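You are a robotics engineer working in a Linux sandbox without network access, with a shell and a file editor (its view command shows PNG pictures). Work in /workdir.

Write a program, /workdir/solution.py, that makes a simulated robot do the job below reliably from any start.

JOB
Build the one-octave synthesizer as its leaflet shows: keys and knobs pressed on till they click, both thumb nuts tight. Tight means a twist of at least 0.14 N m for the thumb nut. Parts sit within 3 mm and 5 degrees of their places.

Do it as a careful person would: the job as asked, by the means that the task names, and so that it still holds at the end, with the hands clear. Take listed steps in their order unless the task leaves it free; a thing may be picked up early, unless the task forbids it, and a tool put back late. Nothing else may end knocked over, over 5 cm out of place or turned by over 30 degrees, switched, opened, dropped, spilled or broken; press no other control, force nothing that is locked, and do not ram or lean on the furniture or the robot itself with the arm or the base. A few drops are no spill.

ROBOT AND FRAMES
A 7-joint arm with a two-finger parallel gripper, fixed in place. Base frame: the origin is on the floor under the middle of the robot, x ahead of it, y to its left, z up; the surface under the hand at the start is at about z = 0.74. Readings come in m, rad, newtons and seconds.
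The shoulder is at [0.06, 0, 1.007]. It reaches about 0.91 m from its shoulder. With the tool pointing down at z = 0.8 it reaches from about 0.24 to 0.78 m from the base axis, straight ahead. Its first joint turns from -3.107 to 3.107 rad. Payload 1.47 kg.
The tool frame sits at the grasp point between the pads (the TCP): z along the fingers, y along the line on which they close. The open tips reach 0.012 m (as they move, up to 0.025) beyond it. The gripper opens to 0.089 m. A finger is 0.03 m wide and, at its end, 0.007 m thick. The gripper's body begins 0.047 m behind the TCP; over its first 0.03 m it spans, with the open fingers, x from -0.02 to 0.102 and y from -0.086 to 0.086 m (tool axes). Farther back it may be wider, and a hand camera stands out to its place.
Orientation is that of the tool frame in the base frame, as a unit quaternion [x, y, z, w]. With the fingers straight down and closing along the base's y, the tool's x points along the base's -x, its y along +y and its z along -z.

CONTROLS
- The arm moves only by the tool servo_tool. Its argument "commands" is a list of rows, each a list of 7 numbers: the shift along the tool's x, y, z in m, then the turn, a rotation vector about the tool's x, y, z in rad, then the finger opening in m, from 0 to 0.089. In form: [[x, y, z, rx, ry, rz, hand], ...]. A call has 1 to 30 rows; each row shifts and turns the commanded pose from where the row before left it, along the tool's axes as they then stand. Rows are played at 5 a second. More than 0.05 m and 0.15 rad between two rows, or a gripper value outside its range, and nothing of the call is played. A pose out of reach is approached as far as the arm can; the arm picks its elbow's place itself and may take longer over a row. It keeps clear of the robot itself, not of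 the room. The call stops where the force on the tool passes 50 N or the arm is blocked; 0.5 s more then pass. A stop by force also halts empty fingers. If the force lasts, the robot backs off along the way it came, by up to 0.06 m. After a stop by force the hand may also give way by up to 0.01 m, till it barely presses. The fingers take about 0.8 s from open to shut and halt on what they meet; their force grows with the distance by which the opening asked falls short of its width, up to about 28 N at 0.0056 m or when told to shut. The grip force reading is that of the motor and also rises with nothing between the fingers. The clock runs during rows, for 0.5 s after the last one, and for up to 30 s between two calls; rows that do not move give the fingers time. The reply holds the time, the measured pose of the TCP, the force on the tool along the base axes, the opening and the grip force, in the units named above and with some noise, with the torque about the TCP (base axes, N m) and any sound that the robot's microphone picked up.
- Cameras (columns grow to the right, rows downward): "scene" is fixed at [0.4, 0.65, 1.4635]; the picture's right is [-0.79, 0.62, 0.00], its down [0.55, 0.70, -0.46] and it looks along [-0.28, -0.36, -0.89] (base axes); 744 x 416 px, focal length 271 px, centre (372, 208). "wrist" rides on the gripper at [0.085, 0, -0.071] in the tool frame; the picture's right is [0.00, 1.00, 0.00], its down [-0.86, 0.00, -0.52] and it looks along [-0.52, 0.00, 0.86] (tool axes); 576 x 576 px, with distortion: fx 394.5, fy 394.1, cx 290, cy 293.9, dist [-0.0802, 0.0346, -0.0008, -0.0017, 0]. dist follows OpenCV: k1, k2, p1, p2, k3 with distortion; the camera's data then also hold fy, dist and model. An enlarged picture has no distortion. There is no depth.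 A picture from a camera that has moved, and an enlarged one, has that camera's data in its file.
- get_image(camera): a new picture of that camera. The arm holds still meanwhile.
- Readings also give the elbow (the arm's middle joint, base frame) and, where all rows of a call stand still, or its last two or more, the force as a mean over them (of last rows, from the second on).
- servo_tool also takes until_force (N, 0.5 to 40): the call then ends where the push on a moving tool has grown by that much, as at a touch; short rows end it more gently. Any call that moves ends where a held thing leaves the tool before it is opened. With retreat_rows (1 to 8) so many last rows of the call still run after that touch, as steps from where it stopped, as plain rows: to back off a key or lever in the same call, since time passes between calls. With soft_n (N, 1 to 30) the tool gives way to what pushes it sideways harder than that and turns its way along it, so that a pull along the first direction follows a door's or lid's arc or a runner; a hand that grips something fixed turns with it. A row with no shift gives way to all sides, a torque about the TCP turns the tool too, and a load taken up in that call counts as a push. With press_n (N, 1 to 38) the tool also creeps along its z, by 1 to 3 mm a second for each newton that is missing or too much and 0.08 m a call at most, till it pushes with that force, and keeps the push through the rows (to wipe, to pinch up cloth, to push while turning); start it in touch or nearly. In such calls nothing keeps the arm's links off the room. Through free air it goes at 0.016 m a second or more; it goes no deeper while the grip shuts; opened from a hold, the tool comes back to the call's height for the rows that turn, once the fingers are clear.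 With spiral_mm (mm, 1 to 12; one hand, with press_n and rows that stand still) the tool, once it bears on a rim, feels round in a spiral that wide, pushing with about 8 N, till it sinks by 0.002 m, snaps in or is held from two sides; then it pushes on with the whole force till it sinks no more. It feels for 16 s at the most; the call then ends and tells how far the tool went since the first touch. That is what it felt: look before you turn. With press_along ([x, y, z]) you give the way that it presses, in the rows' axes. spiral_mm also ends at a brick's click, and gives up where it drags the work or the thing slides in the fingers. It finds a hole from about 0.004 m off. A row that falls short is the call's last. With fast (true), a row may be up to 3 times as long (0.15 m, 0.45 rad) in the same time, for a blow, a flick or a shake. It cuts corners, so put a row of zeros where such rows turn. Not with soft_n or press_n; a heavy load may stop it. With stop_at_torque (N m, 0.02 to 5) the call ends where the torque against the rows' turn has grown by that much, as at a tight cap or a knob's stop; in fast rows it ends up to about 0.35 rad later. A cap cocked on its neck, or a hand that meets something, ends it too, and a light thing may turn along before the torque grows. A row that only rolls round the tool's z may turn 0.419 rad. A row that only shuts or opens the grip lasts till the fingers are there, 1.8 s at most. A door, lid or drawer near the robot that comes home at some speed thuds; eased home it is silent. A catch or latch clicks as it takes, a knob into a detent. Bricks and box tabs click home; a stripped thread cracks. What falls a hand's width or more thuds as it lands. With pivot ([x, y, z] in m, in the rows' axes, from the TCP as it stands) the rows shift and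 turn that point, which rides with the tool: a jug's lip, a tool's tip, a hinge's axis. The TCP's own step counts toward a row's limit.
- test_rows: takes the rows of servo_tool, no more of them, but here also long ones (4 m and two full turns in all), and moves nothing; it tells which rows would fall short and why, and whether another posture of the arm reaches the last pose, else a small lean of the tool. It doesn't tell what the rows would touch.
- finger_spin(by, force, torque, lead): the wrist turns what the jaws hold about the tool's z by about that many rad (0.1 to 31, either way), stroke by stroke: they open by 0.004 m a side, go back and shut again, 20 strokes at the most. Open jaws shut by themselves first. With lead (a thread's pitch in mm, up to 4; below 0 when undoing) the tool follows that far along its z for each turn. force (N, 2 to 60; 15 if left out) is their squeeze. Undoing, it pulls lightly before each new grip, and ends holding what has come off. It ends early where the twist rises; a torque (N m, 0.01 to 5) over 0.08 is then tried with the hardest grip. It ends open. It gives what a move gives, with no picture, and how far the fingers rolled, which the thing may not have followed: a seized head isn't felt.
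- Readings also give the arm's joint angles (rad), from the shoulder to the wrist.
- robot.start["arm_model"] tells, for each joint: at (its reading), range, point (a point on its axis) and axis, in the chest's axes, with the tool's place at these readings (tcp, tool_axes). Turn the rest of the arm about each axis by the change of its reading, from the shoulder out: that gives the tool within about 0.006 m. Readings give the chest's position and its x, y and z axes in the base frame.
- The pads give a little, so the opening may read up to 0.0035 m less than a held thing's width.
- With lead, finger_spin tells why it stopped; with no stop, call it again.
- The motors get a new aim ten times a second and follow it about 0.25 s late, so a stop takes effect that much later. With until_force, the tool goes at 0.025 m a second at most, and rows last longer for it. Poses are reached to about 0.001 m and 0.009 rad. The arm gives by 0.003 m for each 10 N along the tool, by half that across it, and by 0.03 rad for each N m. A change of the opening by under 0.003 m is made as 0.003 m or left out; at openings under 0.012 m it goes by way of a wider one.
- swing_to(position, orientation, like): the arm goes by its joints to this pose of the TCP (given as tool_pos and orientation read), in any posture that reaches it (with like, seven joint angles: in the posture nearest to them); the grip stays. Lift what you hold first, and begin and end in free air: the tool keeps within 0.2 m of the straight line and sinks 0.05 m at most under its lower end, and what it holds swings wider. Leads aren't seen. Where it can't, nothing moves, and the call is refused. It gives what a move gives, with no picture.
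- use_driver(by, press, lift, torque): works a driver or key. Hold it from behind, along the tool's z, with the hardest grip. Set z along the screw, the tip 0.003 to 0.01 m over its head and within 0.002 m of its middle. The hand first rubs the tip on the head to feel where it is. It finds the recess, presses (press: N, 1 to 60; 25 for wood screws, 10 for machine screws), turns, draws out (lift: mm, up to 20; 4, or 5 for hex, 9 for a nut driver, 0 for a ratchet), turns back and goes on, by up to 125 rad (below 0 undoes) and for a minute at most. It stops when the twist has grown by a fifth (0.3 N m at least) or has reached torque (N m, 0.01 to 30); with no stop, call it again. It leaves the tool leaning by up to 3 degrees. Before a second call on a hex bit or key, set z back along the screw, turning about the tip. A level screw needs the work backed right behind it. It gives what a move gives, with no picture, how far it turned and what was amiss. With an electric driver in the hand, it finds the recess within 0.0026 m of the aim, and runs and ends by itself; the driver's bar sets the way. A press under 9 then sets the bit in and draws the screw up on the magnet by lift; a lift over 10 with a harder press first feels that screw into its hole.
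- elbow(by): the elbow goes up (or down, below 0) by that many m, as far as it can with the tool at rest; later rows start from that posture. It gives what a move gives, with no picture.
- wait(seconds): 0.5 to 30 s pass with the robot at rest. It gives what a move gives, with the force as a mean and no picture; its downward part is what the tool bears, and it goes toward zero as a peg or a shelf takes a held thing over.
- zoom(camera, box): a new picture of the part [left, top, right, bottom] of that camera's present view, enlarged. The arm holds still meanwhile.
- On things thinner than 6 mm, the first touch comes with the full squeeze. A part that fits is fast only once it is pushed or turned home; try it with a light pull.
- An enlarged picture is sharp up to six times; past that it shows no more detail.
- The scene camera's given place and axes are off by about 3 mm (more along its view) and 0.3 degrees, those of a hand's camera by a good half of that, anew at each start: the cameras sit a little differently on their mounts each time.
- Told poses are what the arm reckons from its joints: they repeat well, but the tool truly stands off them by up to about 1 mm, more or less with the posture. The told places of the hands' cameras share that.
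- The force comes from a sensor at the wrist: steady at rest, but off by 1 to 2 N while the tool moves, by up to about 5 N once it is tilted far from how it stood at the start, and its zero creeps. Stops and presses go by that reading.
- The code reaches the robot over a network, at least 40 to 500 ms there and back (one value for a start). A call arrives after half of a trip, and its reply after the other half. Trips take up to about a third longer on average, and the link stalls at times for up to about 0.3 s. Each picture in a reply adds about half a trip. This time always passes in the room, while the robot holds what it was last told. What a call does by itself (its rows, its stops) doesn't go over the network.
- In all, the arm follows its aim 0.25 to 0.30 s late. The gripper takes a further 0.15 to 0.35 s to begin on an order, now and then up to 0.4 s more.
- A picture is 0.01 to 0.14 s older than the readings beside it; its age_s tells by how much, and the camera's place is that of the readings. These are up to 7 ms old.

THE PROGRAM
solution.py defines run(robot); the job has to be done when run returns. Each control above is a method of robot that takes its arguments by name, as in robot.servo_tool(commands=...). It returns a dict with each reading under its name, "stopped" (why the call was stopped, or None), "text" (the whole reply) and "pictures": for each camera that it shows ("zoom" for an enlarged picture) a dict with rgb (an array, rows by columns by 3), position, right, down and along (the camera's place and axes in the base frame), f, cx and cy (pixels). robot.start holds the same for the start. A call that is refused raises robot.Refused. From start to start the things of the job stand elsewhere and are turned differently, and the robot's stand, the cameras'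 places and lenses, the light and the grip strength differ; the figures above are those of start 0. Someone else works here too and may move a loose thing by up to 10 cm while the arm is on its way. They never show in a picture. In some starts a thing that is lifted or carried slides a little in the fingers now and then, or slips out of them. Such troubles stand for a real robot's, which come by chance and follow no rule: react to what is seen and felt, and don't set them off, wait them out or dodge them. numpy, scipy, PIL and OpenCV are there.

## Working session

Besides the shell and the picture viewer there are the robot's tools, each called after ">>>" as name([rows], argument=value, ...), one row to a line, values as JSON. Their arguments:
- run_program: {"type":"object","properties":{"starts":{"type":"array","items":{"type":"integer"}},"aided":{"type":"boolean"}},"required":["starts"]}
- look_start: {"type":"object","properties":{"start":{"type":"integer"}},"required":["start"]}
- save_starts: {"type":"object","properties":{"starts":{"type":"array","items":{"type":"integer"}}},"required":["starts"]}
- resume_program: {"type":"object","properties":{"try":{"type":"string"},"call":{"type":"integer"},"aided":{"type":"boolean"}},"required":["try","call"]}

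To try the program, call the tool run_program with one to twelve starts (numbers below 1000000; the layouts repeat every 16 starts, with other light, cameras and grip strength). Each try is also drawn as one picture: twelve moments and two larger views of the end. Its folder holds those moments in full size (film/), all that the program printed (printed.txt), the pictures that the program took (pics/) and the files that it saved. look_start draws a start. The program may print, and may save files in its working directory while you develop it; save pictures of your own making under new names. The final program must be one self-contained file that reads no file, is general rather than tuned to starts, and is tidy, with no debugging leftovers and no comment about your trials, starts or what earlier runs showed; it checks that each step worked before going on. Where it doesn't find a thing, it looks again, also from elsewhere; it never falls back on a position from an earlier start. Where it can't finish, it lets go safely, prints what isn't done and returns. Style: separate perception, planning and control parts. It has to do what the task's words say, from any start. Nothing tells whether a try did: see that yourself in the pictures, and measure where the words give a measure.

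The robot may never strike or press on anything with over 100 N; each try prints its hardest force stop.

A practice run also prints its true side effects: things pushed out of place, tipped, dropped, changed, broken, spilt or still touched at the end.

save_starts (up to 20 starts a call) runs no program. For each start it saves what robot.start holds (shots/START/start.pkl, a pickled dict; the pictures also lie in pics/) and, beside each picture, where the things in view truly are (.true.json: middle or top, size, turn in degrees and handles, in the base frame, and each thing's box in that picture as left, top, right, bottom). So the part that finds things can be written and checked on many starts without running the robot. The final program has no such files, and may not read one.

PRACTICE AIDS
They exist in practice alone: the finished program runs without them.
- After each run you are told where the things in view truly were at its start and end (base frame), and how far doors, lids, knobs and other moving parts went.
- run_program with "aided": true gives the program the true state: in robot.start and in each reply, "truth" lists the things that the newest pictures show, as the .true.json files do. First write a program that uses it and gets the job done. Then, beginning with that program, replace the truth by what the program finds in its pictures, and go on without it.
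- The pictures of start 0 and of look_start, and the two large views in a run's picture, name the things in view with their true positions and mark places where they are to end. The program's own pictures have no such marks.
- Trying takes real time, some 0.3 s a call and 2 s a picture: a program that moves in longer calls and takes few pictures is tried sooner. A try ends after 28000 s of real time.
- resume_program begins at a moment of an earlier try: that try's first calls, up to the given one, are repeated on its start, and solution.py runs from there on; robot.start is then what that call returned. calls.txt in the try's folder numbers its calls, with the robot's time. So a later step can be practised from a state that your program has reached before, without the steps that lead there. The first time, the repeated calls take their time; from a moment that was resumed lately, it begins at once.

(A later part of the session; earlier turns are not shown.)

View /workdir/tmp/m.png

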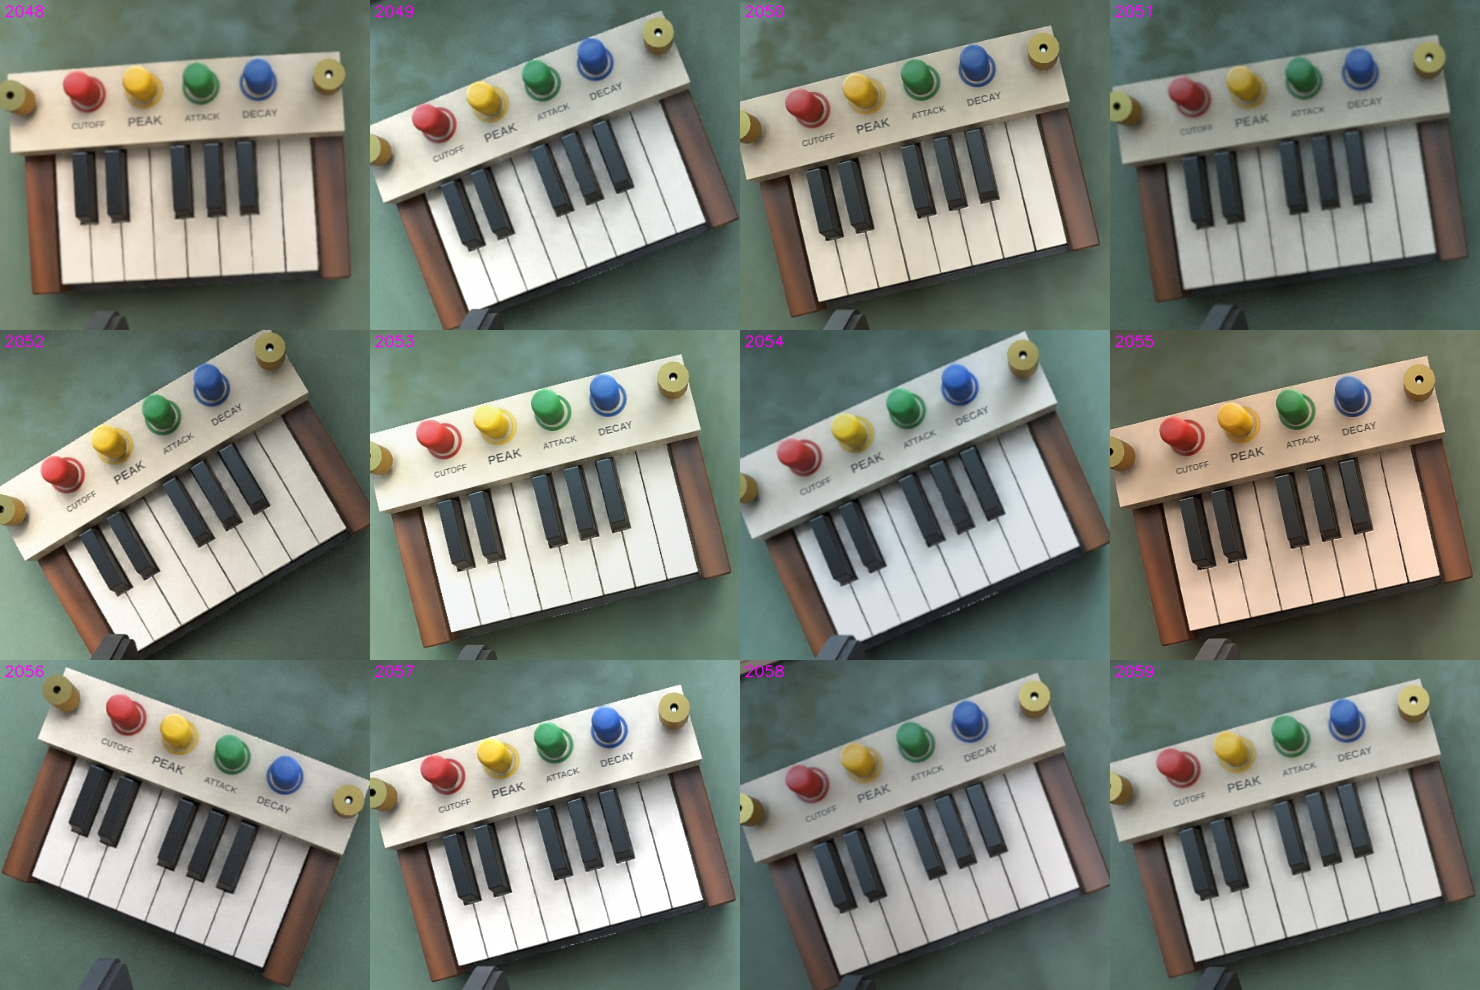

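```bash
cd /workdir && sed -n 1896,2355p solution.py
```

```text
# ======================================================================================================
# The job
# ======================================================================================================

NUT_TORQUE = 0.2  # N m, aimed at
NUT_TIGHT = 0.16  # N m, accepted where the pads slip first; the job asks for 0.14
THREAD_PITCH = 0.8  # mm
SAFE_HOVER = 78  # mm; a part's underside this high clears everything on the case


class Job:
    def __init__(self, robot):
        self.arm = Arm(robot)
        self.kinematics = Kinematics(robot.start)
        self.planner = Planner(self.kinematics, self.arm.camera)
        self.world = None
        self.grasp = None  # the last one made
        self.lookouts = []  # the poses from which the case's portraits were taken
        self.done = 0

    @property
    def needed(self):
        """How many parts of each kind should be lying about."""
        held = [self.arm.held.kind] if self.arm.held else []
        return Counter(step.kind for step in STEPS[self.done:]) - Counter(held)

    # Getting about

    def obstacles(self):
        return self.world.obstacles() if self.world else []

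    def travel(self, goal):
        """Goes up, across and down to a pose in free air."""
        arm = self.arm
        first, stops = self.planner.route(arm.joints, arm.aim, goal, arm.width, arm.held, self.obstacles())
        if stops is None:
            self.planner.failed.append(goal)
            raise Setback("there is no free way")
        if gap(arm.aim, first)[0] > 0.002:
            arm.move(first)
        for pose, joints in stops:
            if not arm.swing(pose, joints):
                postures = np.linspace(arm.joints, joints, 6)[1:-1]
                way = [(self.kinematics.forward(posture)[0], posture) for posture in postures]
                for via, posture in way + [(pose, joints)]:
                    if not arm.swing(via, posture):
                        arm.move(via)
        if gap(arm.aim, goal)[0] > 0.002:
            arm.move(goal, guard=12 if lowest(carried(goal, arm.width, arm.held)) < 0.07 else None)
        if np.greater(gap(arm.pose, goal), (0.005, 0.05)).any():
            self.planner.failed.append(goal)
            raise Setback("the arm didn't get there")

    # Looking

    def look_from(self, tools):
        """Pictures from those of the poses that the arm gets to."""
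        if not self.arm.held:
            self.arm.grip(0.089)
        views = []
        for tool in tools:
            if tool is not None:
                with suppress(Setback):
                    self.travel(tool)
                    views.append(self.arm.look())
        return views

    def above(self, point, distance, veer=0.0):
        return self.planner.overhead(np.r_[point[:2], TABLE_Z], distance, self.obstacles(), veer)

    def either_side(self, point, distance, veer=0.0):
        """Two viewpoints that show how high the things round a point are."""
        aside = turn(z=self.kinematics.bearing(point) + veer)[:3, 1] * distance / 4
        return [self.above(point + side * aside, distance, veer) for side in (-1, 1)]

    def find_case(self):
        """Looks over the table from high up, for its edges, the case and the leaflet."""
        views = []
        for radius, lean in ((0.46, 0.15), (0.36, 0.0), (0.55, 0.1)):
            tools = []
            for bearing in np.arange(105, -75, -35) * DEG:
                tool = hand_down(bearing, np.arcsin(-self.arm.camera[0, 2]) + lean)
                eye = self.kinematics.polar(radius, bearing, 0.56)
                tools.append(shift(*eye - (tool @ self.arm.camera)[:3, 3]) @ tool)
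            views += self.look_from(tools)
            self.arm.table_colour = table_colour(views)
            for view in views:
                view.table_colour = self.arm.table_colour
            table = Table(views)
            found = [result for view in views for result in Scan(view, table, []).things(rests("case"))]
            best = max(found, key=lambda result: result.support, default=None)
            if best and best.support > 0.6:
                self.world = World(table, best.thing)
                return
        raise Failure("the case isn't to be seen")

    def calibrate_camera(self):
        """Looks at the case from several sides, to measure it and the camera's place; tells whether that worked."""
        case, back = self.world.case, heading(self.world.case.pose[:3, 1])
        stations = (0, 0.5, 0.36), (90, 0.1, 0.22), (90, 0.6, 0.24), (0, 0, 0.2), (-90, 0.1, 0.22), (-140, 0.45, 0.26)
        tools = [self.planner.viewpoint(case.centre, distance, back + yaw * DEG, pitch, self.obstacles())
                 for yaw, pitch, distance in stations]
        result = calibrate(self.look_from(tools), case)
        if result:
            self.arm.mount, self.world.case = result
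        return bool(result)

    def take_portraits(self):
        """Pictures of the case as it now is, against which a part that falls on it will show."""
        self.lookouts = self.either_side(self.world.case.centre, 0.32)
        self.world.portraits = self.look_from(self.lookouts)
        for view in self.world.portraits:  # a stray part that is there already is blotted out
            view.smooth[grow(view.silhouette([thing for thing in self.world.loose if not thing.grounded]), 3)] = 0

    def take_stock(self, tools, caution=1.0):
        """Updates the case's place and the loose parts with pictures from these poses."""
        self.world.update(self.look_from(tools + (self.lookouts if self.world.lost else [])), self.needed, caution)

    def survey(self, distance, veer, caution=1.0):
        """Looks at all of the table that the arm can reach."""
        points = []
        radii = np.linspace(0.2 + 0.38 * distance, 0.88 - 0.46 * distance, int(np.ceil(0.82 / distance)))
        for count, radius in enumerate(radii):
            ring = [self.kinematics.polar(radius, bearing) for bearing in np.arange(-2.2, 2.2, 0.02) * (-1) ** count]
            ring = [point for point in ring if self.world.table.margin(point) > 0.04]
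            stops = int(np.ceil(len(ring) * 0.02 * radius / (0.52 * distance))) + 1
            points += [ring[i] for i in np.linspace(0, len(ring) - 1, stops).astype(int) if ring]
        self.take_stock([self.above(point, distance, veer) for point in points], caution)

    # Taking and laying down

    def miss(self, thing, reason):
        """Forgets a part that couldn't be taken; gives the setback that has it looked for."""
        self.world.forget([thing])
        self.world.doubted.append(thing.centre)
        return Setback(reason, thing.centre, thing.kind)

    def inspect(self, thing, grasp):
        """Finds a part exactly, from just short of the grasp; tells whether the grasp still suits it."""
        self.travel(short_of(grasp.pose(thing)))
        view = self.arm.look()
        result = identify(view, thing, self.world.obstacles(without=thing))
        if result.support < (0.55 if thing.grounded else 0.35):
            raise self.miss(thing, f"the {thing.kind} isn't where it was seen")
        same = result.thing.kind == thing.kind and gap(result.thing.pose, thing.pose)[1] < 25 * DEG
        thing.kind, thing.shape, thing.pose = result.thing.kind, result.thing.shape, result.thing.pose
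        if same and thing.kind == "END key" and grasp.up is None:
            # The end key is a plain bar; only its label tells which end goes to the back.
            thing.evidence += label_darkness(view, thing, 50) - label_darkness(view, thing, -50)
            if thing.evidence < 1.5:
                thing.pose, thing.evidence = thing.pose @ turn(z=np.pi), 2.5 - thing.evidence
                return False
        return same

    def slide_free(self, thing, touch):
        """Draws a part that the fingers can't get round into the open, by a light touch on its top."""
        arm = self.arm
        arm.grip(LOOKING_GAP)
        if self.inspect(thing, touch):
            arm.grip(0.0)
            tool = touch.pose(thing)
            if arm.move(lifted(tool, 0.015), guard=5) and not arm.move(shift(z=-0.005) @ tool, step=0.002, guard=3):
                arm.drag(touch.slide)
            arm.rise(0.04)
            raise self.miss(thing, f"the {thing.kind} was hemmed in")

    def pick(self, thing, grasp):
        """Takes a part up; False if the close look calls for another grasp."""
        arm = self.arm
        arm.grip(max(grasp.opening, LOOKING_GAP))
        others = [other for other in self.world.obstacles(without=thing) if other is not self.world.leaflet]
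        if not (self.inspect(thing, grasp) and self.planner.has_room(thing, grasp, others, 0.0005)):
            return False
        tool = grasp.pose(thing)
        tool = tool if thing.grounded or thing.kind == "panel" else unrolled(tool)
        arm.grip(grasp.opening)
        if arm.settle(lifted(tool, 0.024), guard=10):
            arm.move(tool, step=0.005, guard=4)
        if gap(arm.pose, tool)[0] > (0.0025 if thing.grounded else 0.006):
            arm.move(lifted(arm.aim, 0.04))
            self.planner.failed += [] if thing.grounded else [tool]
            raise self.miss(thing, f"the fingers met something beside the {thing.kind}")
        arm.squeeze(grasp.least_width)
        self.world.forget([thing])
        self.grasp, arm.held = grasp, self.see_gripped(thing, grasp)
        if arm.held is None or not arm.rise(0.035, guard=None if thing.grounded else 8):
            arm.release(0.016)
            arm.move(lifted(arm.aim, 0.04))
            raise self.miss(thing, f"the fingers didn't get the {thing.kind}")
        arm.clicked = False
        return True

    def see_gripped(self, thing, grasp):
        """How a part sits between the shut fingers; None if it doesn't."""
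        view, play = self.arm.look(), np.linalg.norm(grasp.skew)
        closed = grasp.least_width < self.arm.width < grasp.width + 0.004
        if not thing.grounded or self.world.case.hides(thing.centre[None], view.eye):
            held, thing = closed or (not thing.grounded and self.arm.width > 0.006), grasp.turned(thing)
        else:
            guesses = [grasp.turned(thing, share) for share in ((0, 0.5, 1) if play else [0])]
            fits = [fit_on_table(view, guess, 0.002 + 0.012 * play, 0.02 + play / 4, self.obstacles())
                    for guess in guesses]
            best = max(fits, key=lambda result: result.support)
            held, thing = closed and best.support > 0.3, best.thing
        return thing.at(inverse(view.hand.pose) @ thing.pose) if held else None

    def put_down(self):
        """Lays the held part on a free spot of the table, the way up that its grasp is meant for."""
        arm = self.arm
        up = UP if self.grasp.up is None else self.grasp.up
        goal, tool = self.planner.set_down(self.world, arm.held, up, arm.aim)
        if goal is None:
            raise Failure(f"there is no free spot for the {arm.held.kind}")
        self.travel(shift(z=0.03) @ tool)
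        if not arm.move(tool, step=0.005, guard=3) and gap(arm.pose, tool)[0] > 0.012:
            arm.rise(0.03)
            self.planner.crowded.append(goal.centre)
            raise Setback("something is in the way on the table", goal.centre)
        if goal.topples:
            goal = self.overturn()
        arm.release(0.012)
        back = lifted(arm.aim, 0.01) @ shift(z=-0.02)
        arm.move(back, shift(z=0.035) @ back, step=0.015)
        self.world.loose.append(goal)

    def overturn(self):
        """Brings the panel, which is held standing on end, down on the table face up; gives its new place."""
        arm = self.arm
        arm.move(shift(z=-0.03) @ arm.aim, step=0.001, guard=3)
        way = Overturn(arm.aim, arm.held)
        arm.grip(arm.width - 0.001)
        for pose in way.swivel[1:]:  # one by one, as a call may end where the panel turns in the fingers
            arm.move(pose)
        arm.grip(0.0)
        arm.held, self.grasp = way.held, replace(self.grasp, up=UP)
        arm.move(*way.swing)
        # If it went along with the hand for a part of the swivel, it now hangs askew; the table evens that out.
        if not arm.move(way.tool, step=0.005, guard=8) and gap(arm.pose, way.tool)[0] > 0.003:
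            arm.move(way.tool, step=0.005, guard=8)
        return way.goal

    # Fitting

    def see_held(self, view):
        """Checks how the part sits in the fingers; it may have slid down or swung between the pads."""
        held, tool = self.arm.held, view.hand.pose
        pads = tool @ shift(z=tip_length(self.arm.width) - 0.004)
        thing, others = held.at(tool @ held.pose), [self.world.case]
        still = fit(view, thing, pads, np.zeros(6), others)
        slid = fit(view, thing, pads, [0.002, 0.0005, 0.008, 0.005, 0.25, 0.005], others)
        if slid.support > max(0.35, still.support + 0.1):
            self.arm.held = held.at(inverse(tool) @ slid.thing.pose)

    def see_case(self, view, reach):
        """Measures where the case stands, past the hand and what it holds."""
        case = self.world.case
        result = fit(view, case, case.pose, [reach, reach, 0.0015, 0, 0, 6 * reach], view.load)
        if result.support < 0.4:
            raise Setback("the case isn't where it was", case.centre)
        self.world.case = result.thing

    def over_place(self, step, height):
        """The pose of the tool that holds the part over its place, with its underside at this height (mm)."""
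        held, place = self.arm.held, step.pose(self.world.case, height)
        if step.kind not in ROUND:
            return place @ inverse(held.pose)
        for yaw in (90, 60, 120, 30, 150, 0, 180):
            tool = place @ turn(z=yaw * DEG - heading(held.pose[0, :3])) @ inverse(held.pose)
            if clearance([hand(tool, self.arm.width)], self.world.fixtures[1:]) > 0.02:
                break
        return tool

    def underside(self):
        """The heights (mm) of the corners of the held part's underside."""
        corners = self.arm.held.shape.corners
        pose = inverse(self.world.case.pose) @ self.arm.pose @ self.arm.held.pose
        return transform(pose, corners[corners[:, 2] < MM])[:, 2] / MM

    def lower_into_place(self, step):
        """Lines the held part up over its pins and lowers it on to them."""
        arm, fitting = self.arm, FITTINGS[step.kind]
        self.travel(self.over_place(step, SAFE_HOVER))
        view = arm.look()
        self.see_held(view)
        self.see_case(view, 0.007)
        for dx, dy in ((0, 0), (0, 0), (0, -1), (0, 1), (0.8, 0), (-0.8, 0)):
            arm.settle(self.over_place(step, fitting.hover))
            view = arm.look()
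            self.see_held(view)
            self.see_case(view, 0.004 if step.kind in ROUND else 0.002)
            aside = shift(*self.world.case.pose[:3, :3] @ (dx * MM, dy * MM, 0))
            arm.settle(aside @ self.over_place(step, fitting.hover))
            for _ in range(3):
                drop = self.over_place(step, fitting.release)[2, 3] - arm.aim[2, 3]
                if arm.move(shift(z=drop) @ arm.aim, step=0.0015, guard=5, soft=1.5):
                    break
                if step.kind in ROUND:
                    if self.underside().max() > fitting.engaged:
                        arm.feel_for_hole()
                    break
            self.see_held(arm.look())
            if self.underside().max() < fitting.engaged:
                return
            arm.rise((fitting.hover + 2 - self.underside().min()) * MM)
        arm.held.evidence -= 4
        raise Setback(f"the {step.name} doesn't go on")

    def touch(self, step):
        """Feels with the shut fingers whether a part is down in its place; gives the pose of that touch, or None."""
        arm = self.arm
        top = transform(step.pose(self.world.case), (0, FITTINGS[step.kind].press_y * MM, SHAPES[step.kind].high[2]))
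        contact = shift(*top) @ hand_down(heading(arm.aim[:3, 0])) @ shift(z=-tip_length(0.0))
        arm.move(shift(z=0.016) @ contact)
        arm.grip(0.0)
        felt = not arm.move(shift(z=-0.007) @ contact, step=0.002, guard=3)
        proud = arm.pose[2, 3] - contact[2, 3]
        arm.move(shift(z=max(proud, 0) + 0.005) @ contact)
        return contact if felt and abs(proud) < 0.0035 else None

    def press_home(self, step):
        """Presses on a part with the shut fingers until it clicks, if it is one that does."""
        arm, forces = self.arm, FITTINGS[step.kind].forces
        contact = self.touch(step)
        if contact is None:
            arm.rise(0.03)
            raise Setback(f"the {step.name} isn't down in its place", arm.pose[:3, 3], step.kind)
        inward = -turn(z=self.kinematics.bearing(contact[:3, 3]))[:3, 0]
        for force in forces:
            if not arm.clicked:
                # The arm yields outward under a push, so it aims a little inward to keep the case from sliding.
                arm.move(shift(*0.03 * (0.12 * inward - UP)) @ contact, step=0.0015, guard=force)
                arm.move(shift(z=0.005) @ contact)
        arm.rise(0.03)
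        if forces and not arm.clicked:
            raise Failure(f"the {step.name} doesn't click")

    def tighten(self, step):
        """Takes a new, upright hold of the nut on its stud, screws it down and feels whether it is down."""
        arm = self.arm
        tips = transform(arm.pose @ arm.held.pose, (0, 0, 0.0055))
        upright = shift(*tips) @ hand_down(heading(arm.aim[:3, 0])) @ shift(z=-tip_length(arm.width))
        arm.release(0.01)
        arm.settle(upright)
        tight = any(arm.spin(NUT_TORQUE, THREAD_PITCH) >= NUT_TIGHT for _ in range(7))
        arm.grip(0.036)
        arm.move(shift(z=0.02) @ upright)
        down = self.touch(step) is not None
        arm.rise(0.03)
        if not (tight and down):
            raise Failure(f"the {step.name} doesn't get tight")

    def fit_part(self, step):
        self.lower_into_place(step)
        if step.kind == "thumb nut":
            self.tighten(step)
        else:
            self.arm.release(0.006)
            self.arm.rise(0.02)
            self.press_home(step)

    def fell_into_place(self, step):
        """Tells whether a part that slipped has landed on its own pins; the hand then goes above it."""
        place = step.pose(self.world.case)
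        for thing in self.world.loose:
            if (thing.kind == step.kind != "thumb nut" and not self.world.doubts(thing)
                    and gap(thing.pose, place)[0] < 0.004 and thing.upright):
                self.arm.grip(0.02)
                self.travel(place @ shift(z=0.09) @ hand_down(FITTINGS[step.kind].yaws[0] * DEG))
                self.world.forget([thing])
                self.world.doubted.append(thing.centre)
                return True
        return False

    # The steps

    def recover(self, setback, attempt):
        """Looks again, where the trouble was and, if a part is still missing, everywhere; then frees the hand."""
        world, veer = self.world, 0.5 * (attempt % 3 - 1)
        world.lost = setback.lost or world.lost
        if setback.place is not None:
            self.take_stock(self.either_side(setback.place, 0.33, veer))
        for distance, caution in ((0.36, 0.5), (0.28, 0.0), (0.44, 0.0)):
            if world.missing(self.needed) and (spare := world.surplus(self.needed)):
                self.take_stock([self.above(thing.centre, 0.24, veer) for thing in spare])
            if world.missing(self.needed):
                self.survey(distance, veer, caution)
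            if not world.lost:
                break
        else:
            raise Failure(f"the {world.lost} isn't to be found")
        if self.arm.held:
            self.put_down()

    def carry_out(self, step):
        """Gets a part ready, fits it, and starts over after a setback."""
        world, planner, setback = self.world, self.planner, None
        planner.failed, planner.crowded, world.doubted = [], [], []
        for attempt in range(30):
            try:
                if setback:
                    self.recover(setback, attempt)
                    setback = None
                if self.fell_into_place(step):
                    return self.press_home(step)
                thing, grasp = planner.next_pick(world, step.kind)
                if thing is None:
                    planner.failed.clear()
                    parts = [thing for thing in world.loose if thing.kind == step.kind]
                    if parts:
                        raise self.miss(parts[attempt % len(parts)], f"no {step.kind} can be taken")
                    raise Setback(f"no {step.kind} is in sight", lost=step.kind)
                if grasp.slide is not None:
                    self.slide_free(thing, grasp)
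                elif self.pick(thing, grasp):
                    if grasp.up is None:
                        return self.fit_part(step)
                    self.put_down()
            except Setback as trouble:
                print(f"{step.name}: {trouble}")
                setback = trouble
        raise Failure(f"the {step.name} can't be fitted")

    def build(self):
        self.arm.rise(0.1)
        if not any(self.find_case() or self.calibrate_camera() for _ in range(3)):
            raise Failure("the case can't be measured")
        self.take_portraits()
        for distance, veer in ((0.42, 0.0), (0.36, 0.5), (0.3, -0.5)):
            if self.world.missing(self.needed):
                self.survey(distance, veer)
        for step in STEPS:
            self.carry_out(step)
            self.done += 1
            self.world.case = replace(self.world.case, shape=assembly(self.done))
            self.take_portraits()

    def stand_clear(self):
        """Lays down what is still held, on the table or else on what is under it, and takes the hand away."""
        arm = self.arm
        for _ in range(3):
            with suppress(Exception):
                if arm.held:
                    self.put_down()
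        with suppress(Setback, arm.robot.Refused):
            if arm.held:
                arm.rise(-lowest(carried(arm.aim, arm.width, arm.held)), guard=3)
                arm.release(0.012)
                arm.rise(0.08)
            self.look_from(self.lookouts[:1])


def run(robot):
    job = Job(robot)
    try:
        job.build()
    except Exception as trouble:  # whatever it was, the hand has to end empty and clear
        print(f"Gave up: {trouble}")
        job.stand_clear()
    left = [step.name for step in STEPS[job.done:]]
    print("Not done: " + ", ".join(left) if left else "The synthesizer is built.")
```

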